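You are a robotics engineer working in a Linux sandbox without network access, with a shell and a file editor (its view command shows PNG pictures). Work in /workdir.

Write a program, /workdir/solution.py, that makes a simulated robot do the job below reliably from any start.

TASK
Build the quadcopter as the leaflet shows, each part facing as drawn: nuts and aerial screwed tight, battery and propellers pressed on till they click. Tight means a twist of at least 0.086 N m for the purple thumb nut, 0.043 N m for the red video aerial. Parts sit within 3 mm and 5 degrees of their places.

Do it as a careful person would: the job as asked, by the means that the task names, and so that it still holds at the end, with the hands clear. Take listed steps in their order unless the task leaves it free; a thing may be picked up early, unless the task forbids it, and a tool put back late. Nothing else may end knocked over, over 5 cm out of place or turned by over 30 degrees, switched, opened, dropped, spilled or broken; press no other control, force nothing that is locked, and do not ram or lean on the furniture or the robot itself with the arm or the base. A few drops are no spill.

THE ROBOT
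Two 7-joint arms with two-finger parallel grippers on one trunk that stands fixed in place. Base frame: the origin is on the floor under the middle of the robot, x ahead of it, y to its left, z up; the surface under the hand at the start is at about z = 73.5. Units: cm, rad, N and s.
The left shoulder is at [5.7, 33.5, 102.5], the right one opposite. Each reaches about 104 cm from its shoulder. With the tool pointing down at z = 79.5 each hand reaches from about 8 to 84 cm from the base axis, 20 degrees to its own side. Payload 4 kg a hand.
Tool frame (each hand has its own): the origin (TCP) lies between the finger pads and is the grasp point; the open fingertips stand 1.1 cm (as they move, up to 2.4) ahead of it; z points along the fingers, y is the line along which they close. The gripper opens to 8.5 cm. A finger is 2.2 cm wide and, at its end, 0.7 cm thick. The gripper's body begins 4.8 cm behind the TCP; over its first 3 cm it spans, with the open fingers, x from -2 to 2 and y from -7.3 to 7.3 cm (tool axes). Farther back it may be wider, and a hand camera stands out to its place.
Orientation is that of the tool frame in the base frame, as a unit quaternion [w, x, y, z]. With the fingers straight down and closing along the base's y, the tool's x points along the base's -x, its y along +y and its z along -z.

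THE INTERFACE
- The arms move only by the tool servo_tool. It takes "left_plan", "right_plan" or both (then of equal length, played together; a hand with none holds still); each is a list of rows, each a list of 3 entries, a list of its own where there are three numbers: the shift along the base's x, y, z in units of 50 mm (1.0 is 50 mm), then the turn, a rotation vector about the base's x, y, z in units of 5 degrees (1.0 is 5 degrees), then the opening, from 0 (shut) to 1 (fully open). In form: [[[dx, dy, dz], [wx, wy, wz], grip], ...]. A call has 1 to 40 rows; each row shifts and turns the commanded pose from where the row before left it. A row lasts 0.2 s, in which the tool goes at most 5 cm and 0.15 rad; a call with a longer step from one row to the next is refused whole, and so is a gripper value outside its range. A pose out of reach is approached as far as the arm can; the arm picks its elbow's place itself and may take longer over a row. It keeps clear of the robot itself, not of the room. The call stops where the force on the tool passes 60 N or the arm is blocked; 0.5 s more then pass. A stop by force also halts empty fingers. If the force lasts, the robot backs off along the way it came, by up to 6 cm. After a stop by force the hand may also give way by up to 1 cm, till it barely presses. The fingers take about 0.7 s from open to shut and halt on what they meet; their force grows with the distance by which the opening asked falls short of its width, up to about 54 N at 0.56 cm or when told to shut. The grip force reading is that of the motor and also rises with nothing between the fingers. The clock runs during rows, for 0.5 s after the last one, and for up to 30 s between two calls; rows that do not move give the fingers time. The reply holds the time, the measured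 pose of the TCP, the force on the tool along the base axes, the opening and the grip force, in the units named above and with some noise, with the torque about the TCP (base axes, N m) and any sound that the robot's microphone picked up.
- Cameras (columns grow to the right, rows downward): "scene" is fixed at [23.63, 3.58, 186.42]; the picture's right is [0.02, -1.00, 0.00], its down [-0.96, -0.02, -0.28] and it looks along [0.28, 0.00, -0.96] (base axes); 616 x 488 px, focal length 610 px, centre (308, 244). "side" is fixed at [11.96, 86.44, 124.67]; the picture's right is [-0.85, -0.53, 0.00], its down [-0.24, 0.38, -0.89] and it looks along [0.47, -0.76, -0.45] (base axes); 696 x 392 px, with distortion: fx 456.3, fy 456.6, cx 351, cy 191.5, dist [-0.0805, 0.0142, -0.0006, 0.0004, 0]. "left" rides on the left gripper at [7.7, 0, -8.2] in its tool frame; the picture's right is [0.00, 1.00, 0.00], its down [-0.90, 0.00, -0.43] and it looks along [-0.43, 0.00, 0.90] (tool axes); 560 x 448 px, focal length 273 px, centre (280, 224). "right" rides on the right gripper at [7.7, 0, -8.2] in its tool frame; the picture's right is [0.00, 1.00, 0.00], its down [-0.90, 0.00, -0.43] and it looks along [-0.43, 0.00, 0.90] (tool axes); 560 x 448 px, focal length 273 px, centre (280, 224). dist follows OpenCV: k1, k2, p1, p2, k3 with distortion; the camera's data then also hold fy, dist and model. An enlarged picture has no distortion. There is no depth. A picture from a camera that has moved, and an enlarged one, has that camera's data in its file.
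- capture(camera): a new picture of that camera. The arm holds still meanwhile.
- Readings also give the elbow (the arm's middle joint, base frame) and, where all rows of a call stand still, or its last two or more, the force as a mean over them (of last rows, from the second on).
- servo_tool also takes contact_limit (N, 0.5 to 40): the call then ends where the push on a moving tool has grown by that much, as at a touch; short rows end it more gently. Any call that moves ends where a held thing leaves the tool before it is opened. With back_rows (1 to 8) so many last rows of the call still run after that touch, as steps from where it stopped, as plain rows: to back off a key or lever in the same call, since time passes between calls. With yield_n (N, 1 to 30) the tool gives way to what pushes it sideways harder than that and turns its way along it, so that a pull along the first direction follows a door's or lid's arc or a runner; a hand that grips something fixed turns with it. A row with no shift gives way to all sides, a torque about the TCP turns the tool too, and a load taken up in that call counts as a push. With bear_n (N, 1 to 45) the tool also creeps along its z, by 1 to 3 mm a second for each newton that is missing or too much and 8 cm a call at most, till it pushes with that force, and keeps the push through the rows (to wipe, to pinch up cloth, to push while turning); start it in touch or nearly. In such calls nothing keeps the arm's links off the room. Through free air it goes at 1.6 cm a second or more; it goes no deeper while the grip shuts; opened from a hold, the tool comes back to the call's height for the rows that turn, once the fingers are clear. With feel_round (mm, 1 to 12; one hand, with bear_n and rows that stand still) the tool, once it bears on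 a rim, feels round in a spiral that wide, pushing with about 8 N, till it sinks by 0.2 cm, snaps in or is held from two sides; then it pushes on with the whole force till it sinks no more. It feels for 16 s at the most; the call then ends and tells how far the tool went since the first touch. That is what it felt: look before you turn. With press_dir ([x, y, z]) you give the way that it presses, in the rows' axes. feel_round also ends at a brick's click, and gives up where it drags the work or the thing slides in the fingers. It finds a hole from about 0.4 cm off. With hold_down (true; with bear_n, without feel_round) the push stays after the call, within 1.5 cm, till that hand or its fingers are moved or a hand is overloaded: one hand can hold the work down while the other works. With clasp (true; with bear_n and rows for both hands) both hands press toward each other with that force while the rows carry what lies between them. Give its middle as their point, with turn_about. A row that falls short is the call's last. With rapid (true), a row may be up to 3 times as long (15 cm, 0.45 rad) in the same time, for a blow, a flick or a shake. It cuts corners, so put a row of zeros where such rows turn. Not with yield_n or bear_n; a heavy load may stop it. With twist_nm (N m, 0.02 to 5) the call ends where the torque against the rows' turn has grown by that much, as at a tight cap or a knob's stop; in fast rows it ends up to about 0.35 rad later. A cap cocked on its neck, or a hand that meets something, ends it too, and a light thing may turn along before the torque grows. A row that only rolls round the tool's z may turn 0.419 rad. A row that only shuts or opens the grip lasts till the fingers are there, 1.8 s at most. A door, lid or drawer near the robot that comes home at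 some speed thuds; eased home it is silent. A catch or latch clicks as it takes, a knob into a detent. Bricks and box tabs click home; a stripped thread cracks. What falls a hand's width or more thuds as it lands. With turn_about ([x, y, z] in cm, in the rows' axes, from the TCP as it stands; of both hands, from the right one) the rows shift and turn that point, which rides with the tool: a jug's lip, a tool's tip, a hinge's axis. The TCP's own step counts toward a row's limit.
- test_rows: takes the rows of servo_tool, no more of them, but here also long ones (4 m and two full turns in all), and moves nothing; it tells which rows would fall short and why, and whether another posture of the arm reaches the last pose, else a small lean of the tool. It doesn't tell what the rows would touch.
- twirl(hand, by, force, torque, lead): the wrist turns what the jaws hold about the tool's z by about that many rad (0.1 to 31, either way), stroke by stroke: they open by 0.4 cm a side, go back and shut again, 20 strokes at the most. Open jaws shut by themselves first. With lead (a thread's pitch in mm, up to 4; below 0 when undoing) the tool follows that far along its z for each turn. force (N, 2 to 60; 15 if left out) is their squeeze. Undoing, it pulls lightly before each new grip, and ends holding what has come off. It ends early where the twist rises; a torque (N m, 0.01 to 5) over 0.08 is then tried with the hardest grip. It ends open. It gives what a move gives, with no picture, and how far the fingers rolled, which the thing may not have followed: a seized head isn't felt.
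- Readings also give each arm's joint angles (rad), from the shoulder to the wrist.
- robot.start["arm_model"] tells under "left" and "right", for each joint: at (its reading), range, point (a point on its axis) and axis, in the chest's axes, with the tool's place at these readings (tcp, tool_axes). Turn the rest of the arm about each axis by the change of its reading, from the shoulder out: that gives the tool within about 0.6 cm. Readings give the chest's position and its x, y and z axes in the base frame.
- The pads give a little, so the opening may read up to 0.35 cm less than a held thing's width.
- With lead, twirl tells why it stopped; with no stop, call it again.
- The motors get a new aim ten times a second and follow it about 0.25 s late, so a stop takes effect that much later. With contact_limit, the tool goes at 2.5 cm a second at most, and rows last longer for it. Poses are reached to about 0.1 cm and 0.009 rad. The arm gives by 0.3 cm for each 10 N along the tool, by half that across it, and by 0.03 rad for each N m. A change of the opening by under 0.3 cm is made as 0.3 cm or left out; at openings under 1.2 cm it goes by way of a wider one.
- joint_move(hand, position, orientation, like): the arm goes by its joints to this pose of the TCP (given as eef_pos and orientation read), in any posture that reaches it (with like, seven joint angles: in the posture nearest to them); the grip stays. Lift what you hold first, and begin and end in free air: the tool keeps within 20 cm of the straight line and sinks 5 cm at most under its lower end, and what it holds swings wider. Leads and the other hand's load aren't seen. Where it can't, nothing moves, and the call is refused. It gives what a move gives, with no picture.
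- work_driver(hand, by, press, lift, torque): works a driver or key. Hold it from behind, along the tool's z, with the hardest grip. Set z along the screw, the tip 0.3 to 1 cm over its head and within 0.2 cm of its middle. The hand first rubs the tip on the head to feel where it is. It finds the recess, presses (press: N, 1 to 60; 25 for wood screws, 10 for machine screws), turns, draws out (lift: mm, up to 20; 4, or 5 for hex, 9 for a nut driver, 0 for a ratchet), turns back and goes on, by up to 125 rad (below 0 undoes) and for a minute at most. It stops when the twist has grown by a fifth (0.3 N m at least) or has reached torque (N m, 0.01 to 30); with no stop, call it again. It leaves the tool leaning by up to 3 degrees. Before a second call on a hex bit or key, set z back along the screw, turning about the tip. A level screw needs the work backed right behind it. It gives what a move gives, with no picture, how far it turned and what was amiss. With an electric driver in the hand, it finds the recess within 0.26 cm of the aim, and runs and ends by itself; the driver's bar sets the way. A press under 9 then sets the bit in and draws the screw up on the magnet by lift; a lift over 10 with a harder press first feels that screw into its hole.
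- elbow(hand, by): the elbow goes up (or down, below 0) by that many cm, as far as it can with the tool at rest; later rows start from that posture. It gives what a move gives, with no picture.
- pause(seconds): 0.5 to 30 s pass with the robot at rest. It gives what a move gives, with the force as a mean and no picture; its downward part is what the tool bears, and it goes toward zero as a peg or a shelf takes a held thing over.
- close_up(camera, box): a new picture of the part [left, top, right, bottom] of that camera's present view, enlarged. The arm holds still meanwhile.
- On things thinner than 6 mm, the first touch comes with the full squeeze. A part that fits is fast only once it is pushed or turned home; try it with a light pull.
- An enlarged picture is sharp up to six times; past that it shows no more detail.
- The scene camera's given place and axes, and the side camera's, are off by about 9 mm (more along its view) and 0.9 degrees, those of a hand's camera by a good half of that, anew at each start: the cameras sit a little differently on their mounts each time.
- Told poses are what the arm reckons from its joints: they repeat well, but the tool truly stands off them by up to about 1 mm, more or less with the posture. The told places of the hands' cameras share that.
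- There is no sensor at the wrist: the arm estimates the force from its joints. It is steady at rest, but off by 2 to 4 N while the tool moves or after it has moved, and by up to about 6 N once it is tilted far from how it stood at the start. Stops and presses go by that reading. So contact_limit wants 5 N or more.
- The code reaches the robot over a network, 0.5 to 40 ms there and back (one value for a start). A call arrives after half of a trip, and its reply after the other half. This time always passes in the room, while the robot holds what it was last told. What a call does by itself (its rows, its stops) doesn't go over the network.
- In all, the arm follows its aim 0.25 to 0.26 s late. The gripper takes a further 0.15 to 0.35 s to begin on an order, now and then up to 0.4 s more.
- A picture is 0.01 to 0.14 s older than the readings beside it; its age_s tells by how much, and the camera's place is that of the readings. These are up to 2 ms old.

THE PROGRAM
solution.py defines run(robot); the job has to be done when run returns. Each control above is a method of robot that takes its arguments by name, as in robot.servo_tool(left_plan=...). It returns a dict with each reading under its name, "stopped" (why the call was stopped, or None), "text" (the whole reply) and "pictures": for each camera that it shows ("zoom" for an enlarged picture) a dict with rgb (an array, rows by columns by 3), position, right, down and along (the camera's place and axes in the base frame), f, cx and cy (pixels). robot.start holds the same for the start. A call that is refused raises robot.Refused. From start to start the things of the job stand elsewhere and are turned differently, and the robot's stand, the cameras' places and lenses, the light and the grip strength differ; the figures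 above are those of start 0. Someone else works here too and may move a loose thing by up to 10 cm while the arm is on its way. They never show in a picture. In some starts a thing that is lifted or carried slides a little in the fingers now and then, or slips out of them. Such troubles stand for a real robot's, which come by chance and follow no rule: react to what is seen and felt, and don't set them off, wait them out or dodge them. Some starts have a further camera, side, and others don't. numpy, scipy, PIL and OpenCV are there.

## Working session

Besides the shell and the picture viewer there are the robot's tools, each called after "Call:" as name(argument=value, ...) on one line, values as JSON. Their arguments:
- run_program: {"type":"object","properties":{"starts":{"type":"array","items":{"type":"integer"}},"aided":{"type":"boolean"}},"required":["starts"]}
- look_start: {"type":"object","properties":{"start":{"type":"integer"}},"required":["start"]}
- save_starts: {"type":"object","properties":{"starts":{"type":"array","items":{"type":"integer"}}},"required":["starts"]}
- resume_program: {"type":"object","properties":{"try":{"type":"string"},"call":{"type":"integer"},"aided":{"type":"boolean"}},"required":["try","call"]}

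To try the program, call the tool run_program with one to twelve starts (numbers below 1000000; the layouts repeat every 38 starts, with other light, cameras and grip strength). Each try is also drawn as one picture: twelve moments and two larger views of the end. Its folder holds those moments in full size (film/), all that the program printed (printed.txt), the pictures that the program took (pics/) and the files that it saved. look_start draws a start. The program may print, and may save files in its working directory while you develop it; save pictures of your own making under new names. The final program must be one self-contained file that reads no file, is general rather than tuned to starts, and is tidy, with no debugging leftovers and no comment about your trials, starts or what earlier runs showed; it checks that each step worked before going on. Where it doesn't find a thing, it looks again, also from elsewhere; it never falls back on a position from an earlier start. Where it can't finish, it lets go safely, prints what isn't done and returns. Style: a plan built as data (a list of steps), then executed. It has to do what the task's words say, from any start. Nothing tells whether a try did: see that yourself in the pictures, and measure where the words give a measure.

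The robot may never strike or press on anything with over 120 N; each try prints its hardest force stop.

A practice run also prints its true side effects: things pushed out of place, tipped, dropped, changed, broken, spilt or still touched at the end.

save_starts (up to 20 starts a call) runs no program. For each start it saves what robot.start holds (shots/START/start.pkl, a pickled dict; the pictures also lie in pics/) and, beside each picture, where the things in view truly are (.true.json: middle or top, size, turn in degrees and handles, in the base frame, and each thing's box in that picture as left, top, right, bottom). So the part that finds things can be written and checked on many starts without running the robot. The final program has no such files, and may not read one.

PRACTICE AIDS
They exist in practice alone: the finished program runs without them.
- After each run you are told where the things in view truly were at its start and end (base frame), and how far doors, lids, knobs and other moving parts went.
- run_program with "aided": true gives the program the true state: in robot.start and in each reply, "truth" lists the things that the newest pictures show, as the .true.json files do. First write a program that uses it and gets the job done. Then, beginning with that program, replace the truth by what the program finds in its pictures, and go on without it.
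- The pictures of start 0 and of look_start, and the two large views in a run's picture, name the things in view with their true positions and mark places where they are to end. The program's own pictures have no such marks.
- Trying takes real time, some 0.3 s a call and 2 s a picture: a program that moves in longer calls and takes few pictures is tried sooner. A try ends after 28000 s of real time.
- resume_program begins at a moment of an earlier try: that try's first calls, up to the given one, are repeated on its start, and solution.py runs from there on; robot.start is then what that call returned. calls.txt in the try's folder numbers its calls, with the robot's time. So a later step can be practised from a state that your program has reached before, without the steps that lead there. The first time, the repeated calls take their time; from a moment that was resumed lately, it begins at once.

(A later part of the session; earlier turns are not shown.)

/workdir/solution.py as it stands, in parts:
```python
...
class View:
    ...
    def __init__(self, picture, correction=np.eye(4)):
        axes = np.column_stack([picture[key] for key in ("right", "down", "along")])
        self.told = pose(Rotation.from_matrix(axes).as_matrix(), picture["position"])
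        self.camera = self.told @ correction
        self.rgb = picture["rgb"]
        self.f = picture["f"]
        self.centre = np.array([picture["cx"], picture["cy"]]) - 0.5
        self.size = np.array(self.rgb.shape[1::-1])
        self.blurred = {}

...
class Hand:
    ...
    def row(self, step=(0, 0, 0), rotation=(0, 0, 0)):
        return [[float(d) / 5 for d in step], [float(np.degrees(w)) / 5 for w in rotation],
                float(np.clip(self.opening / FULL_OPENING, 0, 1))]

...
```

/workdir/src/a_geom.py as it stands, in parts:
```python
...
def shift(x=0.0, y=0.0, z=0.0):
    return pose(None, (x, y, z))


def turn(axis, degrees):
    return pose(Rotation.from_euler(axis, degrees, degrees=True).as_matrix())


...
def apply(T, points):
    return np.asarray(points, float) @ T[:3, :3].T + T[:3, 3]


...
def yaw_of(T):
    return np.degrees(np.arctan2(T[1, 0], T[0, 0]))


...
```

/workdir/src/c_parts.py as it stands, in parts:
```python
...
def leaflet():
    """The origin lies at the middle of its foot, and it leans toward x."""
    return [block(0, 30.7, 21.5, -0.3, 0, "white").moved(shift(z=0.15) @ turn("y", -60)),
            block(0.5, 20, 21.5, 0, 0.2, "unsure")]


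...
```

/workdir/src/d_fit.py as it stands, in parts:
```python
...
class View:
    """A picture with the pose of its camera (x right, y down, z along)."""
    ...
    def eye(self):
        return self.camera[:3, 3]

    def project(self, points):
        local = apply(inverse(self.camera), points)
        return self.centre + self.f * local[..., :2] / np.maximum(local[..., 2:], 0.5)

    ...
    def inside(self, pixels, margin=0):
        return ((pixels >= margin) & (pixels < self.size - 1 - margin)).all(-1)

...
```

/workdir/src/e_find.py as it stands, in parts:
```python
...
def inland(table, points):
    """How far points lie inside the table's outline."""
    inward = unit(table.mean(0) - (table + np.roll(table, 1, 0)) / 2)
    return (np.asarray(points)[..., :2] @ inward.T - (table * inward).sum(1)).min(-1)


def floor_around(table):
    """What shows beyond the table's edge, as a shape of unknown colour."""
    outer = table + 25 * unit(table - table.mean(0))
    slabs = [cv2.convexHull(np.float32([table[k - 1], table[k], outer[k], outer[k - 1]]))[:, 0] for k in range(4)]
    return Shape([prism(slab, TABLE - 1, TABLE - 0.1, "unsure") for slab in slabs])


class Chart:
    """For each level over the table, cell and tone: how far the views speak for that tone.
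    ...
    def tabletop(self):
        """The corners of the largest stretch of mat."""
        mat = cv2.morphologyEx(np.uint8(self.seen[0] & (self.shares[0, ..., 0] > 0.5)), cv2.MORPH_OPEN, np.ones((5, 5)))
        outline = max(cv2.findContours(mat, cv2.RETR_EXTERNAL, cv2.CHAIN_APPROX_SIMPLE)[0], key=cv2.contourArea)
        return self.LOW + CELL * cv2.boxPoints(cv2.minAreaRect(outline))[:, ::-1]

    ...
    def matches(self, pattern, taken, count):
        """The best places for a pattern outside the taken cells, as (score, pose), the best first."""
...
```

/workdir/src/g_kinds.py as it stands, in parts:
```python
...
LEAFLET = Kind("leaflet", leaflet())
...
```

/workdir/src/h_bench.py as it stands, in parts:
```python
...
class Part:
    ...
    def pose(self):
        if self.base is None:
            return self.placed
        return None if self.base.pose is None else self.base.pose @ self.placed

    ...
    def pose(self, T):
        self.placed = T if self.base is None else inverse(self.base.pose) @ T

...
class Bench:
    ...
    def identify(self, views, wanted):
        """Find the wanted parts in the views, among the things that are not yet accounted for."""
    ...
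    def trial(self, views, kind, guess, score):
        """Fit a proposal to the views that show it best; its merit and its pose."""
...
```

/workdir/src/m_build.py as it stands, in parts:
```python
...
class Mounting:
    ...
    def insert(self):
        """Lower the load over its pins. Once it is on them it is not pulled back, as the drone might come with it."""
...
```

```bash
cd /workdir && cat > dev/v55.py <<'E'
import numpy as np
# true end poses as told by the run: order = bottom, esc, fc, cam, top, red, red, white, white, nut x4, aerial, battery, yellow prop
D={
28:"46.5 -2.6 76.2 -17;46.7 -1.7 75.0 -17;46.5 -2.5 76.0 -17;44.4 -9.1 75.7 -17;46.5 -2.6 78.0 -17;50.7 -10.4 76.0 -63;38.5 -6.7 76.0 -151;54.4 1.9 76.0 30;42.2 5.5 76.0 119;50.8 -0.2 78.6 -139;48.7 -6.7 78.6 -65;44.3 1.8 78.6 67;42.2 -4.7 78.6 94;48.4 3.7 81.5 82;46.5 -2.4 79.3 -18;36.8 -9.1 78.8 -32",
29:"53.1 -4.7 76.2 -116;53.9 -5.2 75.0 -116;53.2 -4.8 76.0 -116;46.9 -1.7 75.7 -116;53.1 -4.7 78.0 -116;44.7 -7.8 76.0 -159;50.2 3.7 76.0 111;61.7 -1.8 76.0 21;56.2 -13.3 76.0 -69;51.7 -0.2 78.6 102;48.7 -6.3 78.6 -46;54.7 -9.3 78.6 133;57.8 -3.2 78.6 169;59.0 -7.6 81.5 120;53.2 -4.8 79.3 -116;48.0 5.7 78.8 -129",
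30:"50.9 -3.1 76.2 -125;51.7 -3.7 75.0 -125;51.0 -3.2 76.0 -125;45.3 0.9 75.7 -125;50.9 -3.1 78.0 -125;49.4 5.7 76.0 102;42.1 -4.8 76.0 -169;52.6 -12.1 76.0 -79;59.9 -1.5 76.0 12;46.3 -4.0 78.6 -55;55.8 -2.4 78.6 64;50.2 1.6 78.6 77;51.8 -7.9 78.6 -124;56.2 -6.9 81.5 15;51.0 -3.2 79.3 -125;51.8 -14.9 78.8 160",
31:"58.4 -6.4 76.2 -89;59.4 -6.4 75.0 -89;58.6 -6.3 76.0 -89;51.5 -6.5 75.7 -89;58.4 -6.4 78.0 -89;52.4 -12.9 76.0 -132;52.1 -0.1 76.0 138;64.9 0.1 76.0 47;65.1 -12.7 76.0 -43;61.9 -3.0 78.6 151;55.2 -9.8 78.6 55;62.0 -9.7 78.6 43;55.1 -3.0 78.6 44;65.0 -6.3 81.5 119;58.6 -6.4 79.3 -89;49.2 0.7 78.8 -102",
32:"65.9 29.0 76.2 79;65.0 29.2 75.0 79;65.7 29.1 76.0 79;72.6 27.7 75.7 79;65.9 29.0 78.0 79;73.4 34.0 76.0 33;70.8 21.6 76.0 -56;60.7 36.6 76.0 125;58.3 24.0 76.0 -145;61.8 26.4 78.6 -10;68.4 25.1 78.6 102;63.1 33.1 78.6 -31;69.8 31.7 78.6 -34;59.5 30.3 81.5 61;65.8 29.1 79.3 79;73.4 20.1 78.8 63",
33:"55.4 -3.1 76.2 42;54.8 -2.4 75.0 42;55.3 -3.0 76.0 42;60.0 -8.2 75.7 42;55.4 -3.1 78.0 42;64.3 -3.3 76.0 -1;54.9 -12.0 76.0 -91;55.7 6.1 76.0 89;46.2 -2.6 76.0 179;60.1 -3.2 78.6 44;50.5 -2.7 78.6 -7;55.0 -7.8 78.6 101;55.6 1.8 78.6 61;51.0 1.8 81.5 77;55.3 -3.0 79.3 42;55.8 11.1 78.8 89",
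34:"58.6 6.2 76.2 62;57.8 6.6 75.0 62;58.5 6.3 76.0 62;64.7 3.0 75.7 63;58.6 6.2 78.0 62;61.2 -2.3 76.0 -72;67.0 9.1 76.0 19;49.9 3.5 76.0 -161;55.7 14.9 76.0 109;59.9 1.7 78.6 57;57.0 10.9 78.6 -5;63.0 7.7 78.6 -84;53.9 4.9 78.6 -82;52.8 9.3 81.5 -129;58.5 6.3 79.3 62;60.7 -5.3 78.8 167",
35:"50.6 1.2 76.2 -108;51.5 0.9 75.0 -108;50.7 1.2 76.0 -108;44.1 3.3 75.7 -107;50.6 1.2 78.0 -108;46.5 9.1 76.0 119;42.8 -3.1 76.0 -151;58.7 5.4 76.0 30;55.0 -6.8 76.0 -61;46.5 -1.0 78.6 -109;55.0 3.4 78.6 -44;53.0 -3.1 78.6 -74;48.6 5.4 78.6 -36;56.9 -0.8 81.5 45;50.8 1.2 79.3 -108;44.1 10.8 78.8 -120",
36:"54.6 -14.9 76.2 -116;55.4 -15.3 75.0 -117;54.7 -15.0 76.0 -117;48.4 -11.8 75.7 -116;54.6 -14.9 78.0 -116;46.2 -17.9 76.0 -160;51.8 -6.4 76.0 109;57.7 -23.5 76.0 -70;63.2 -11.9 76.0 21;53.2 -10.4 78.6 31;56.2 -19.5 78.6 44;59.3 -13.4 78.6 -125;50.2 -16.5 78.6 84;60.4 -17.8 81.5 -95;54.7 -14.9 79.3 -117;59.9 -25.5 78.8 50",
37:"50.3 -7.2 76.2 -71;51.2 -6.9 75.0 -71;50.4 -7.2 76.0 -71;43.8 -9.4 75.7 -71;50.3 -7.2 78.0 -71;42.3 -3.2 76.0 156;46.5 -15.3 76.0 -116;58.6 -11.1 76.0 -25;54.4 1.0 76.0 64;46.1 -5.0 78.6 2;48.3 -11.4 78.6 116;54.7 -9.3 78.6 84;52.6 -2.8 78.6 123;56.5 -5.1 81.5 -22;50.4 -7.1 79.3 -71;60.4 -13.4 78.8 -146"}
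w=lambda a,p=360:(a+p/2)%p-p/2
for s,t in D.items():
    a=np.array([r.split() for r in t.split(';')],float); b=a[0]
    nose=b[3]-90
    p=((a[:,0]-b[0])+1j*(a[:,1]-b[1]))*np.exp(-1j*np.radians(nose))+0.15   # plate's box middle is 0.15 ahead of its origin
    e=lambda ang,r:r*np.exp(1j*np.radians(ang))
    nom=[0.15,-0.825,0,7.0,0.15]; ang=[w(a[k,3]-b[3]) for k in range(5)]
    for k in range(5,9):
        q=min((45,-45) if k<7 else (135,-135),key=lambda q:abs(p[k]-e(q,9.05))); nom.append(e(q,9.05)); ang.append(w(a[k,3]-nose-q))
    qs=[]
    for k in range(9,13):
        q=min((45,-45,135,-135),key=lambda q:abs(p[k]-e(q,4.8))); nom.append(e(q,4.8)); ang.append(0); qs.append(q)
    nom+= [-6.4,0]; ang+=[0,w(a[14,3]-b[3])]
    # propeller: box middle lies off the hub along its first blade
    hub=p[15]-e(a[15,3]-nose,1.57); q=min((45,-45,135,-135),key=lambda q:abs(hub-e(q,12.5)))
    off=np.abs(p[:15]-np.array(nom))
    print(s,'max offset %.2f cm'%off.max(),'max turn %.0f deg'%np.abs(ang).max(),'nuts on',sorted(qs),'| yellow prop at',q,'hub off %.2f'%abs(hub-e(q,12.5)),'spin %.0f'%w(a[15,3]-nose-q,120),'| z same',np.array_equal(a[:,2],[76.2,75,76,75.7,78,76,76,76,76,78.6,78.6,78.6,78.6,81.5,79.3,78.8]))
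E
python dev/v55.py
```

```text
28 max offset 0.17 cm max turn 2 deg nuts on [-135, -45, 45, 135] | yellow prop at -45 hub off 0.07 spin 0 | z same True
29 max offset 0.13 cm max turn 2 deg nuts on [-135, -45, 45, 135] | yellow prop at -45 hub off 0.22 spin 2 | z same True
30 max offset 0.12 cm max turn 2 deg nuts on [-135, -45, 45, 135] | yellow prop at 135 hub off 0.10 spin 0 | z same True
31 max offset 0.14 cm max turn 2 deg nuts on [-135, -45, 45, 135] | yellow prop at -45 hub off 0.06 spin 2 | z same True
32 max offset 0.17 cm max turn 1 deg nuts on [-135, -45, 45, 135] | yellow prop at -45 hub off 0.07 spin -1 | z same True
33 max offset 0.17 cm max turn 2 deg nuts on [-135, -45, 45, 135] | yellow prop at 135 hub off 0.18 spin 2 | z same True
34 max offset 0.22 cm max turn 2 deg nuts on [-135, -45, 45, 135] | yellow prop at -45 hub off 0.11 spin 0 | z same True
35 max offset 0.19 cm max turn 3 deg nuts on [-135, -45, 45, 135] | yellow prop at -45 hub off 0.23 spin 3 | z same True
36 max offset 0.15 cm max turn 2 deg nuts on [-135, -45, 45, 135] | yellow prop at 135 hub off 0.12 spin 1 | z same True
37 max offset 0.08 cm max turn 2 deg nuts on [-135, -45, 45, 135] | yellow prop at 135 hub off 0.11 spin 0 | z same True
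```

```bash
cd /workdir && cat > dev/m55.py <<'E'
import glob,cv2,numpy as np,os,sys
run=sys.argv[1]; starts=sys.argv[2:]
tiles=[]
for s in starts:
    d=f'runs/{run}_start{s}'
    z=sorted(glob.glob(d+'/pics/*_zoom.png'),key=lambda p:int(os.path.basename(p).split('_')[0]))
    im=cv2.resize(cv2.imread(z[-1]),(480,384)); cv2.putText(im,s,(6,26),0,0.9,(255,255,255),2); tiles.append(im)
while len(tiles)%4: tiles.append(np.zeros_like(tiles[0]))
cv2.imwrite('dev/m.png',np.vstack([np.hstack(tiles[i:i+4]) for i in range(0,len(tiles),4)]))
E
python dev/m55.py 055 28 29 30 31 32 33 34 35 36 37; python -c "
import cv2,glob
for s in range(28,38): print(s,cv2.imread(sorted(glob.glob(f'/workdir/runs/055_start{s}/film/11*'))[0]).shape)"
```

```text
28 (400, 640, 3)
29 (400, 640, 3)
30 (400, 640, 3)
31 (400, 640, 3)
32 (400, 640, 3)
33 (400, 640, 3)
34 (400, 640, 3)
35 (400, 640, 3)
36 (400, 640, 3)
37 (400, 640, 3)
```

View /workdir/dev/m.png

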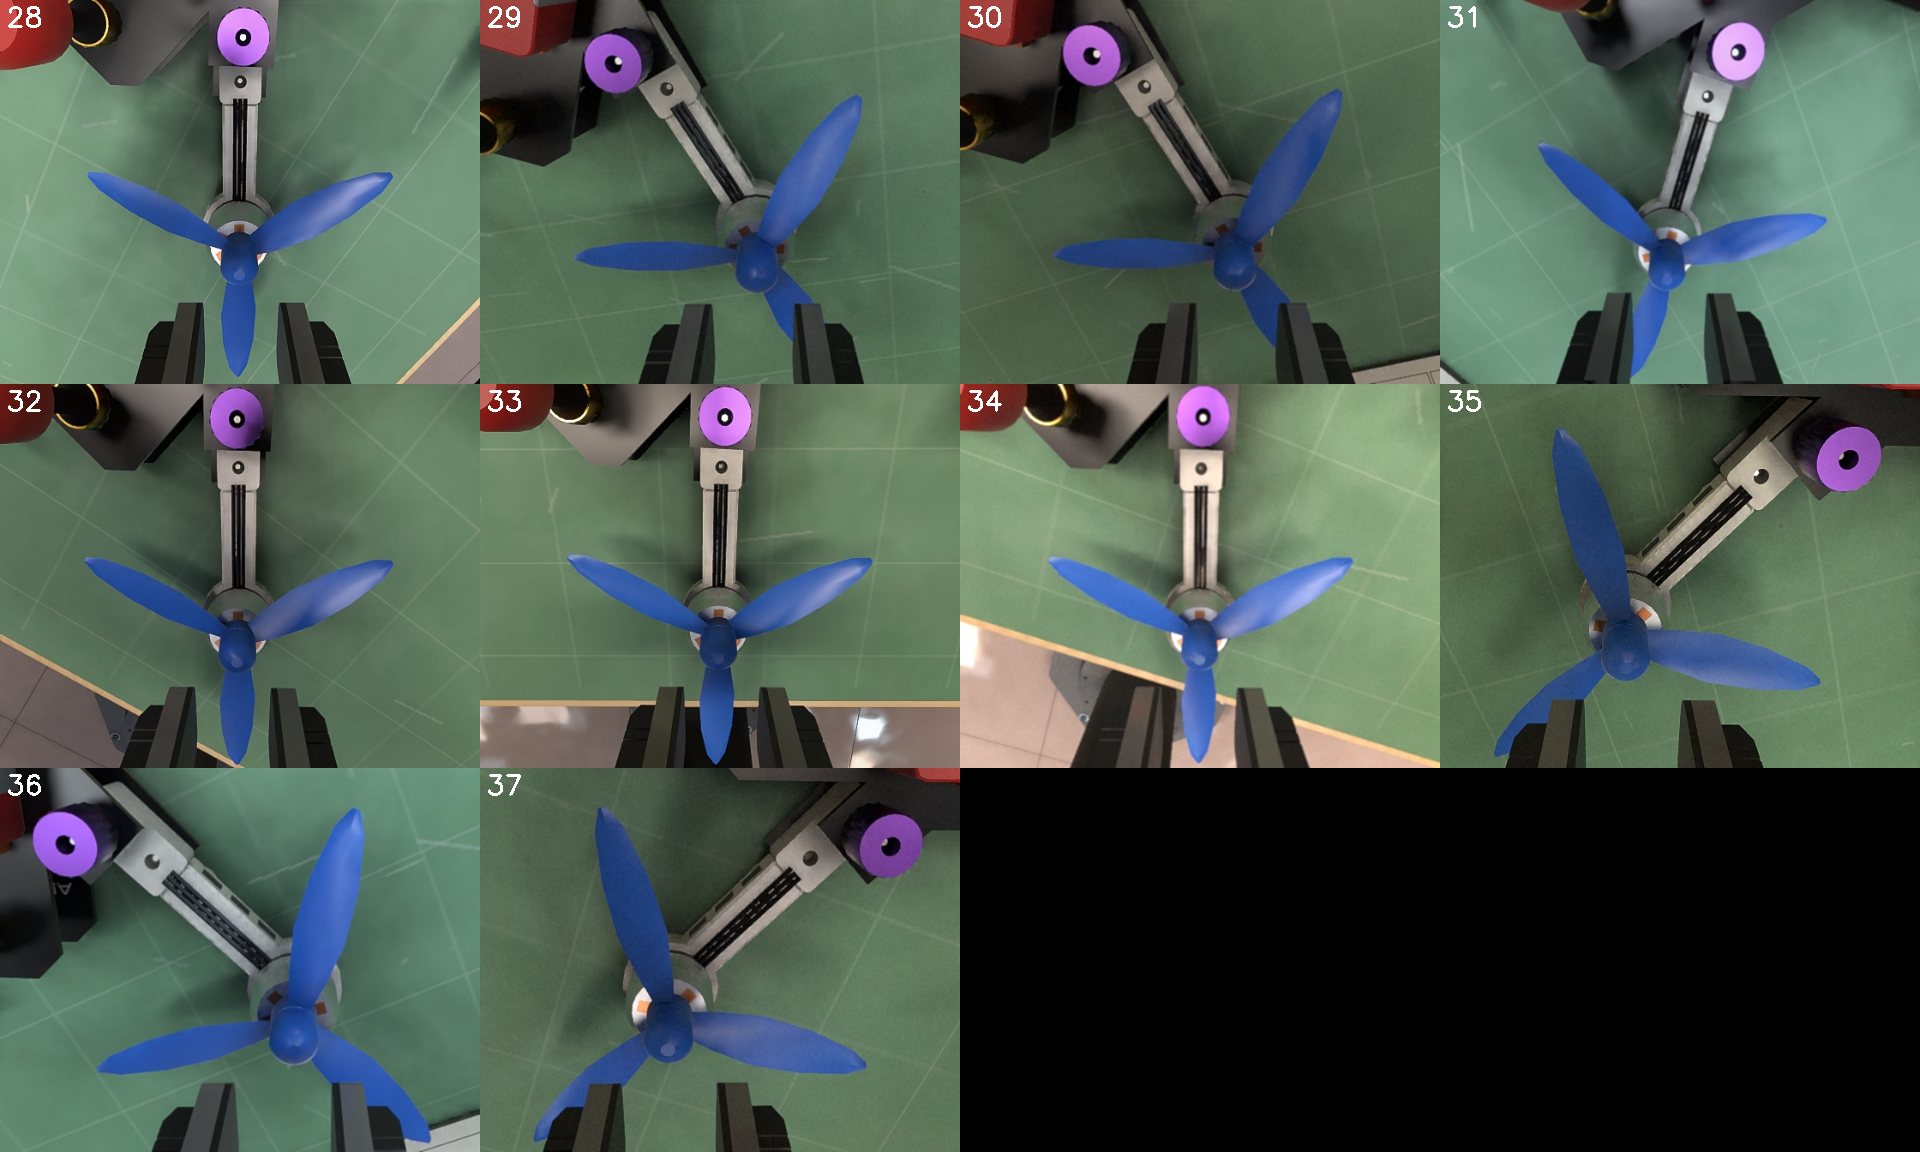

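```bash
cd /workdir && md5sum solution.py && cat runs/055_start28/pics/705_zoom.json | head -40 && cat > dev/p55.py <<'E'
import glob,cv2,numpy as np,os,json,io,contextlib
with contextlib.redirect_stdout(io.StringIO()): exec(open('dev/v55.py').read())
rows=[]
for s,t in D.items():
    b=np.array(t.split(';')[0].split(),float); nose=b[3]-90
    z=sorted(glob.glob(f'runs/055_start{s}/pics/*_zoom.json'),key=lambda p:int(os.path.basename(p).split('_')[0]))[-70:]
    tips=[]
    for p in z:
        j=json.load(open(p)); j=j.get('camera',j) if isinstance(j.get('camera'),dict) else j
        R=np.column_stack([j['right'],j['down'],j['along']]); M=np.array([[0,-0.9026,-0.4305],[1,0,0],[0,-0.4305,0.9026]])
        tips.append(np.array(j['position'])-R@M.T@np.array([7.695,0,-8.084]))
    tips=np.array(tips); row=[]
    for q in (45,-45,135):
        m=b[0]+1j*b[1]+12.5*np.exp(1j*np.radians(nose+q))
        k=np.flatnonzero((abs(tips[:,0]+1j*tips[:,1]-m)<2.5)&(tips[:,2]<90))[-1]
        im=cv2.resize(cv2.imread(z[k][:-4]+'png'),(310,248),interpolation=cv2.INTER_AREA); cv2.putText(im,f"{s} {dict([(45,'FL'),(-45,'FR'),(135,'RL')])[q]}",(4,20),0,0.65,(255,255,255),2); row.append(im)
    rows.append(np.hstack(row))
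cv2.imwrite('dev/m.png',np.vstack([np.hstack(rows[i:i+2]) for i in range(0,10,2)]))
E
python dev/p55.py
```

```text
7c91f44c8a0b0bd476ef949f45506214  solution.py
{"position": [44.35, 1.8, 93.55], "right": [-0.8703, -0.4924, -0.0029], "down": [-0.4449, 0.7838, 0.4333], "along": [-0.211, 0.3784, -0.9013], "f": 505.9, "cx": 272.1, "cy": 280.2, "age_s": 0.042}
```

View /workdir/dev/m.png

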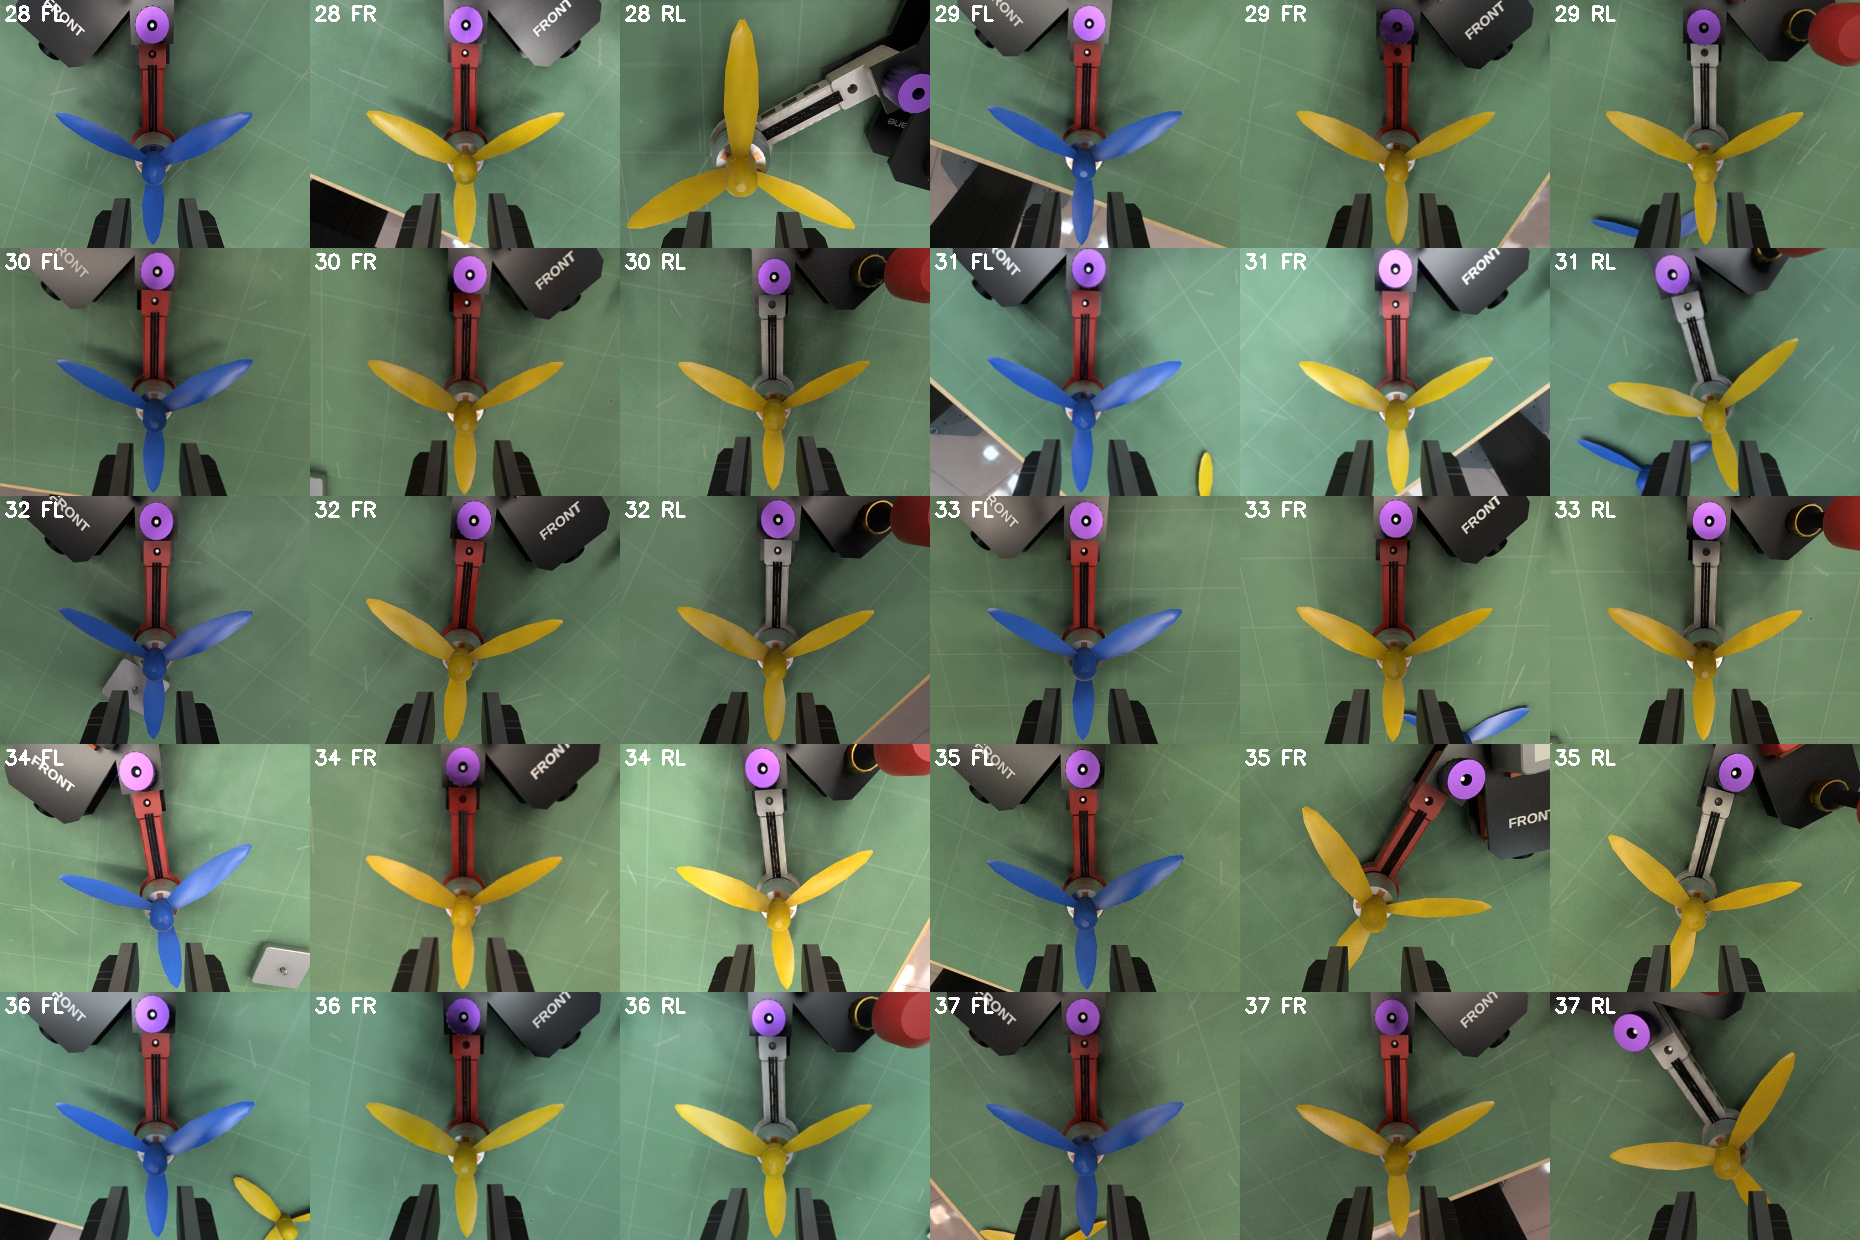

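```bash
cd /workdir && ls runs/055_start28/pics | head -8 && cat > dev/l55.py <<'E'
import glob,json,os,sys,cv2,numpy as np
sys.path.insert(0,'/workdir'); import solution as S
def load(p):
    j=json.load(open(p[:-3]+'json')); j['rgb']=cv2.imread(p)[...,::-1].copy(); return S.View(j)
tiles=[]
for s in range(28,38):
    z=sorted(glob.glob(f'runs/055_start{s}/pics/*_zoom.png'),key=lambda p:int(os.path.basename(p).split('_')[0]))
    views=[load(p) for p in z[:8]]
    b=S.Bench(); b.table=S.Chart(views).tabletop(); b.floor=S.floor_around(b.table),S.UPRIGHT; b.identify(views,[b.leaflet])
    T=b.leaflet.pose@S.shift(z=0.15)@S.turn('y',-60)
    u,v=np.meshgrid(np.linspace(22.5,-22.5,630),np.linspace(31.7,-1,458))
    P=S.apply(T,np.stack([v,u,0*u],-1)); out=np.zeros((*u.shape,3),np.uint8); best=np.zeros(u.shape)
    for w in [load(p) for p in z[:28]]:
        px=w.project(P); d=P-w.eye; n=np.linalg.norm(d,axis=-1)
        q=w.inside(px,2)*(d@w.camera[:3,2]>1)*w.f/n*np.abs(d@T[:3,2])/n
        im=cv2.remap(w.rgb,np.float32(px),None,cv2.INTER_LINEAR)
        if w.f>600 or im[q>0].size==0 or np.median(im[q>0])<90: continue
        m=q>best; out[m]=im[m]; best[m]=q[m]
    out=out[...,::-1].copy(); cv2.putText(out,str(s),(4,24),0,0.9,(0,0,255),2); tiles.append(out)
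tiles+= [0*tiles[0]]*2
cv2.imwrite('dev/m.png',np.vstack([np.hstack(tiles[i:i+3]) for i in range(0,12,3)]))
E
time python dev/l55.py
```

```text
000_left.json
000_left.png
000_right.json
000_right.png
000_scene.json
000_scene.png
000_side.json
000_side.png
real	0m31.273s
user	0m32.478s
sys	0m1.262s
```

```bash
cd /workdir && python dev/t17.py 054 | cut -c1-190 | head -50
```

```text
nut 48 rolled [36.6 36.9 37.2 37.6 37.7] drone turned [-2.9 -1.7 -0.6 -0.1  0.3]
aerial 12 rolled [18.3 18.3 18.6 23.4 23.5] drone turned [-4.5 -4.3 -2.6 -0.6 -0.3]
nut 168 1 h -0.04 36.9 l [-19, -18, -18, -18] [-11, 1, 1, 0, 2, -11, 14, 1] w 1.49 1.56 [0.199, -1.4]
nut t17 1 h -0.01 36.6 l [9, 11, 10, 11] [-10, 10, -10, 15, -5, 16, 11, 24] w 1.49 1.56 [0.067, -0.1]
nut t17 2 h -0.01 36.6 l [-2, -1, 0, -1] [33, 24, 16, 28, 5, -7, 2, 3] w 1.49 1.61 [0.253, -0.6]
aer t17 1 h -0.01 23.5 l [4, 3, 4, 5] [11, -2, -4, 9, 0, -6, 7, 9] w 1.73 1.73 [0.023, -3.9]
aer t17 2 h -0.02 23.5 l [-19, -18, -18, -18] [17, 22, 13, 18, 18, 4] w 1.75 1.8 [0.359, -2.6]
nut 197 1 h -0.04 36.9 l [3, 2, 3, 2] [11, -2, 5, 1, 4, 20, 2, -1] w 1.48 1.55 [0.062, -0.2]
nut 197 2 h -0.04 36.9 l [7, 8, 8, 8] [16, 22, 19, 14, 20, -1, -4, -2] w 1.48 1.58 [0.112, -0.4]
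nut 197 3 h -0.04 36.9 l [-3, -3, -6, -6] [27, 27, 13, 9, -2, -20, 8, 38] w 1.48 1.58 [0.268, -1.3]
aer 197 1 h -0.01 19.5 l [-2, -1, -1, -1] [4, 1, 0, 7, 8, 7, 10, 24] w 1.76 1.76 [0.149, -3.0]
nut 200 1 h 0.01 37.4 l [5, 5, 5, 4] [7, 3, 7, 7, 13, 13, 15, 31] w 1.49 1.57 [0.149, -0.4]
nut 203 1 h 0.01 37.2 l [9, 8, 9, 9] [-3, 28, 11, 28, 25, 19, 23, 43] w 1.49 1.55 [0.196, -0.9]
nut 203 1 h -0.03 37.4 l [22, 22, 22, 23] [30, 14, 20, 21, 49, 35, 39, 41] w 1.49 1.55 [0.187, -0.6]
aer 203 1 h 0.01 18.3 l [21, 21, 21, 21] [22, 15, 19, 28, 26, 25, 55, 41] w 1.82 1.82 [0.193, -0.9]
nut 209 1 h -0.03 37.4 l [-3, -2, -5, -3] [-16, 4, 9, 11, 11, 13, 20, 15] w 1.49 1.55 [0.193, -0.7]
nut 212 1 h -0.06 36.9 r [-1, -1, 0, -2] [-6, -9, 3, 6, 5, 10, 14, 23] w 1.48 1.55 [0.167, -0.2]
nut 212 1 h -0.02 37.3 r [-6, -5, -3, -3] [0, -1, 7, 1, 19, 20, 2, 1] w 1.52 1.6 [0.179, -1.6]
nut rt9 1 h -0.04 37.2 l [-9, -7, -6, -6] [-19, -9, 7, 8, 0, 18, 10, -1] w 1.47 1.55 [0.163, -0.4]
nut steps [ 0  0  0  0  0  0  8  3 37]
   1 48 [-0.2  -0.12  0.02  0.15  0.22]
   2 48 [-0.11 -0.05  0.04  0.2   0.29]
   3 48 [-0.2  -0.    0.11  0.24  0.34]
   4 48 [-0.02  0.05  0.15  0.36  0.47]
   5 48 [-0.15  0.07  0.23  0.36  0.45]
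   6 48 [-0.08  0.11  0.24  0.38  0.42]
   7 40 [-0.01  0.08  0.27  0.34  0.42]
   8 37 [-0.04  0.16  0.27  0.41  0.56]
aerial steps [0 0 0 0 0 0 1 2 9]
   1 12 [-0.02  0.01  0.07  0.1   0.11]
   2 12 [-0.06 -0.05  0.12  0.18  0.2 ]
   3 12 [-0.08 -0.02  0.16  0.29  0.3 ]
   4 12 [0.05 0.06 0.08 0.2  0.32]
   5 12 [-0.04  0.04  0.11  0.31  0.35]
   6 12 [-0.1   0.04  0.21  0.39  0.41]
   7 11 [0.03 0.11 0.28 0.43 0.44]
   8 9 [0.05 0.06 0.25 0.35 0.35]
```

View /workdir/dev/m.png

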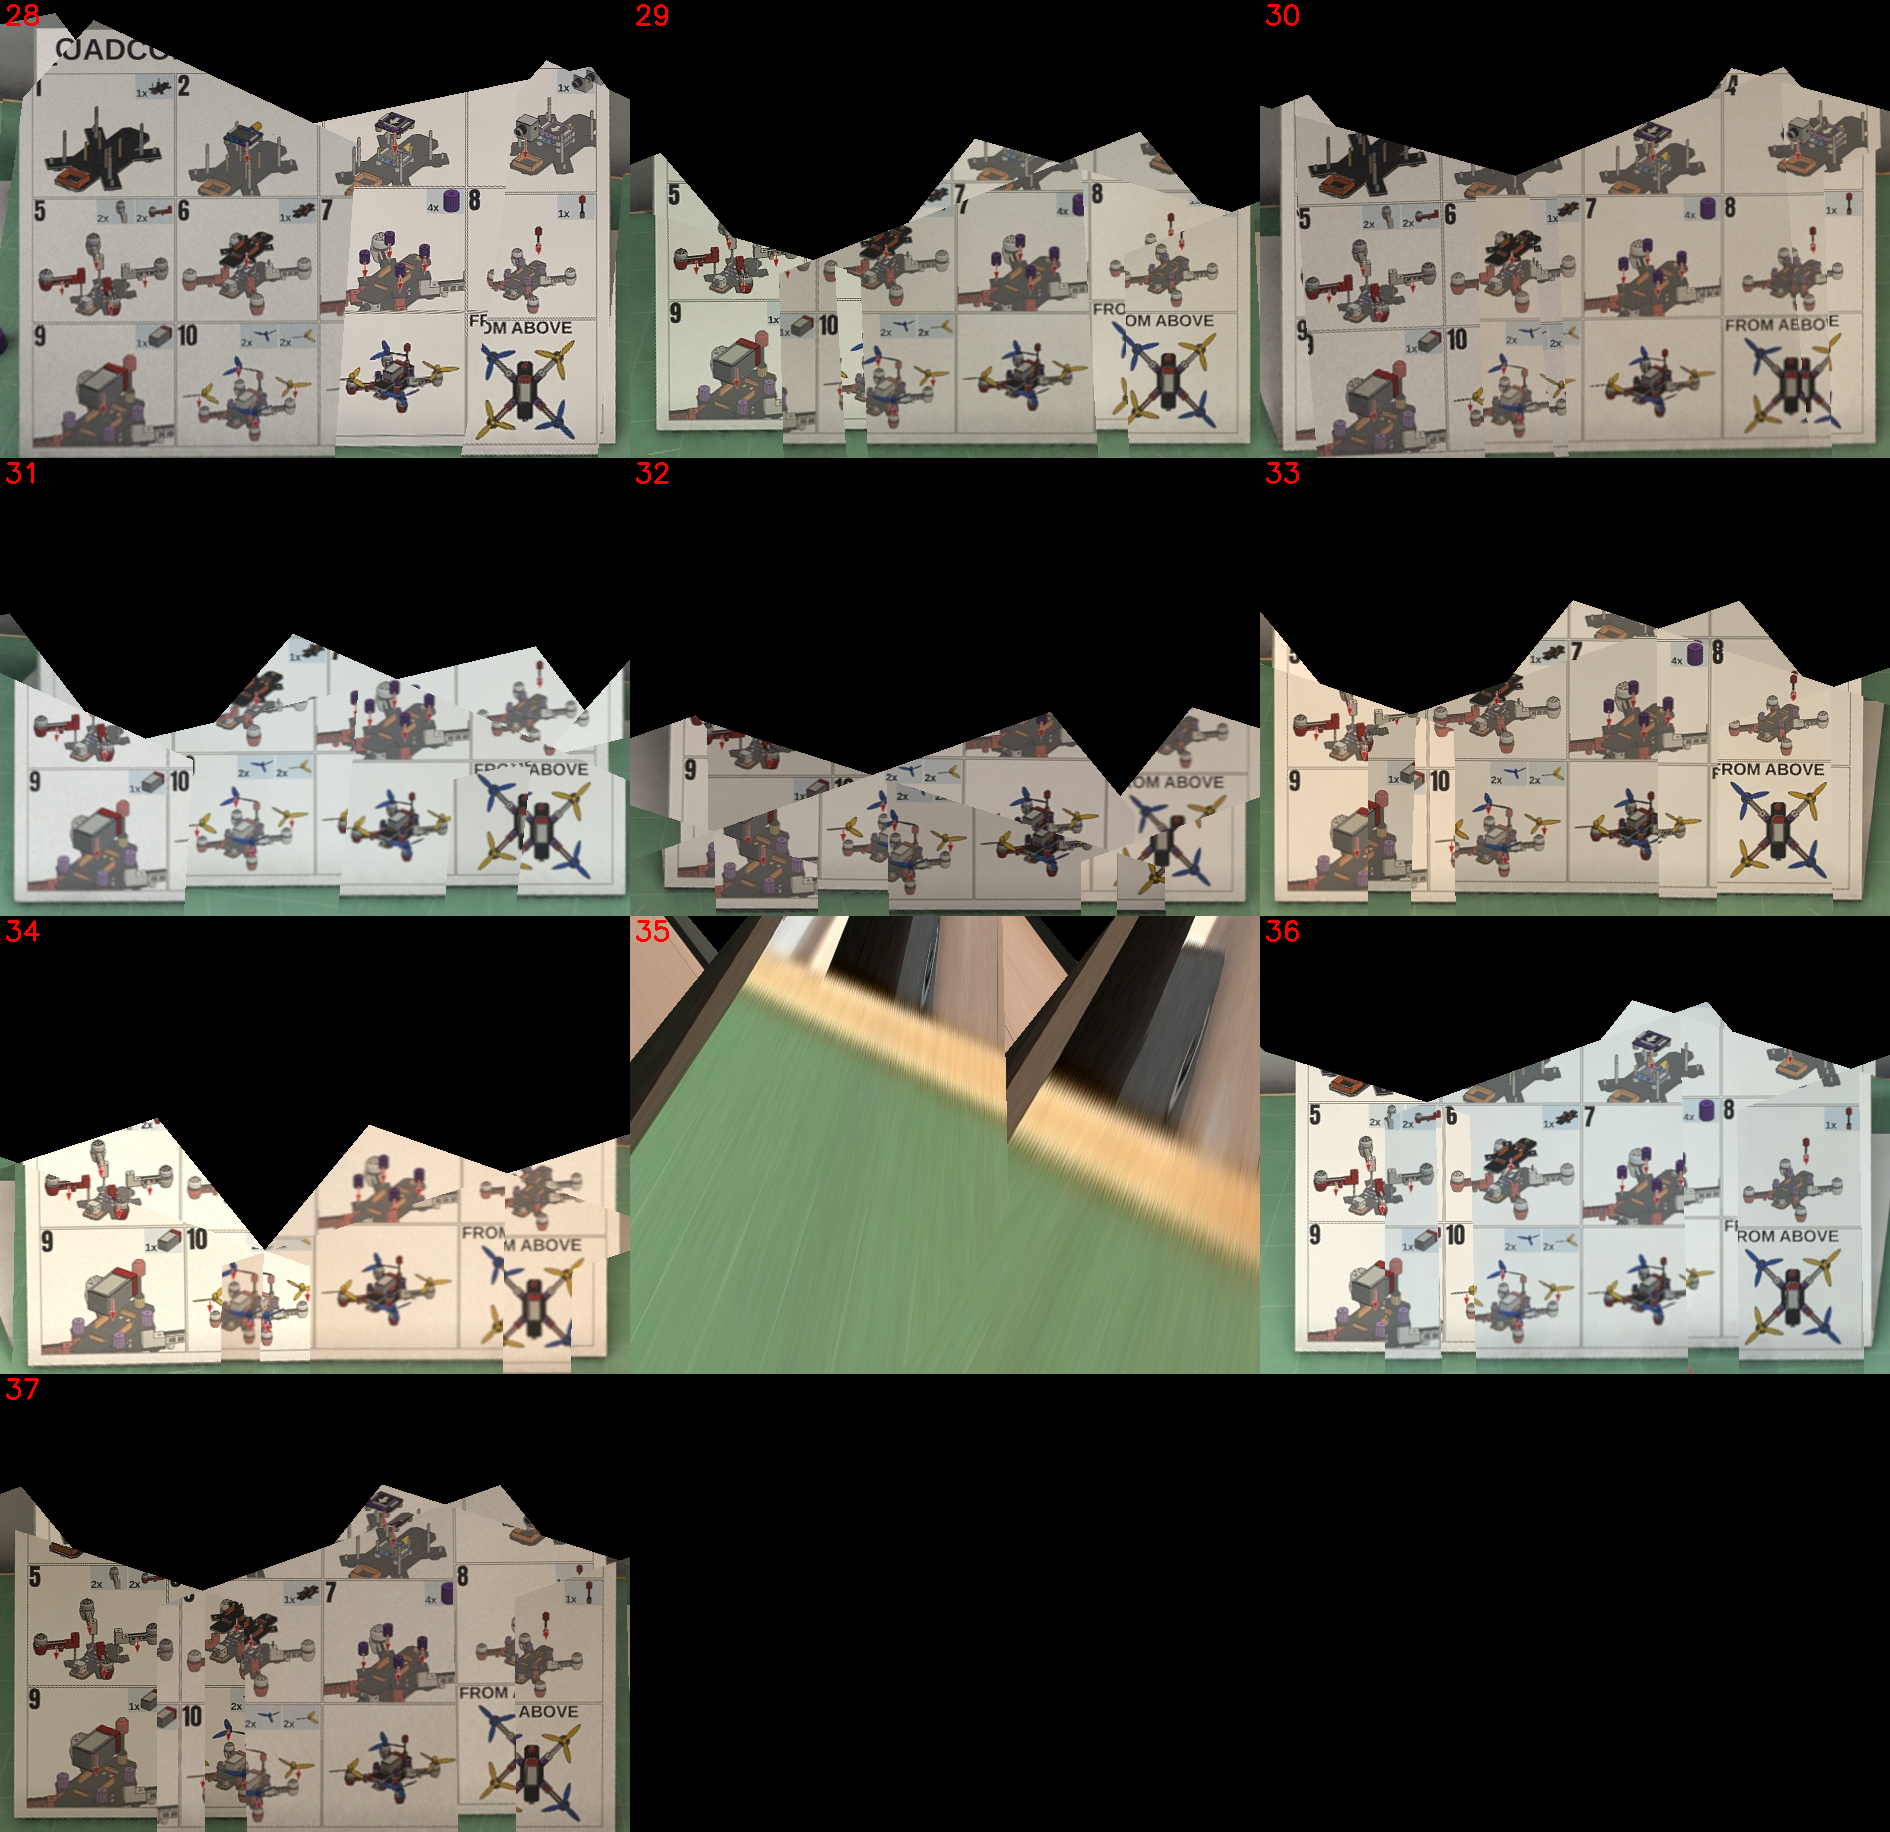

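```bash
cd /workdir && cat > dev/l56.py <<'E'
import glob,json,os,sys,cv2,numpy as np
sys.path.insert(0,'/workdir'); import solution as S
def load(p):
    j=json.load(open(p[:-3]+'json')); j['rgb']=cv2.imread(p)[...,::-1].copy(); return S.View(j)
def survey_views(d):
    z=sorted(glob.glob(f'{d}/pics/*_zoom.png'),key=lambda p:int(os.path.basename(p).split('_')[0]))[:60]
    V=[load(p) for p in z]; return [v for v in V if v.eye[2]>118 and abs(v.f-V[0].f)<25][:16]
if __name__=='__main__':
  for d in sys.argv[1:]:
    V=survey_views('runs/'+d)
    for n in (8,16):
        views=V[:n]; b=S.Bench(); b.table=S.Chart(views).tabletop(); b.floor=S.floor_around(b.table),S.UPRIGHT
        ch=S.Chart(views,b.table); pr=ch.matches(S.LEAFLET.pattern,np.zeros(ch.size,bool),6)
        tr=[(s,*b.trial(views,S.LEAFLET,g,s)) for s,g in pr]; tr.sort(key=lambda t:-t[1])
        print(d,n,len(views),' | '.join(f"{s:.2f} {m:.2f} ({T[0,3]:.0f},{T[1,3]:.0f},{S.yaw_of(T):.0f}) in{S.inland(b.table,S.apply(T,S.LEAFLET.shape.middle)):.0f}" for s,m,T in tr[:4]),flush=True)
E
python dev/l56.py 055_start35 055_start28 055_start32
```

```text
055_start35 8 8 0.83 0.55 (26,-33,-2) in10 | 0.79 0.54 (74,15,-2) in15 | 0.85 0.44 (75,10,-3) in14 | 0.84 0.42 (28,-24,1) in12
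055_start35 16 16 0.80 0.54 (74,10,-2) in14 | 0.70 0.53 (74,19,-2) in14 | 0.73 0.52 (74,15,-2) in14 | 0.69 0.47 (93,-18,71) in2
055_start28 8 8 0.93 0.96 (69,-2,9) in18 | 0.77 0.81 (68,9,9) in20 | 0.91 0.58 (69,1,9) in19 | 0.84 0.53 (68,6,9) in20
055_start28 16 16 0.91 0.89 (69,-2,9) in18 | 0.88 0.58 (69,1,9) in19 | 0.84 0.36 (68,4,9) in20 | 0.81 0.35 (67,7,9) in20
055_start32 8 8 0.85 0.83 (94,13,-1) in10 | 0.83 0.54 (94,17,-1) in11 | 0.73 0.45 (94,26,-1) in11 | 0.79 0.44 (94,20,-1) in11
055_start32 16 16 0.71 0.61 (96,23,-3) in9 | 0.77 0.61 (94,20,-2) in11 | 0.81 0.54 (94,17,-1) in11 | 0.87 0.54 (94,12,-1) in11
```

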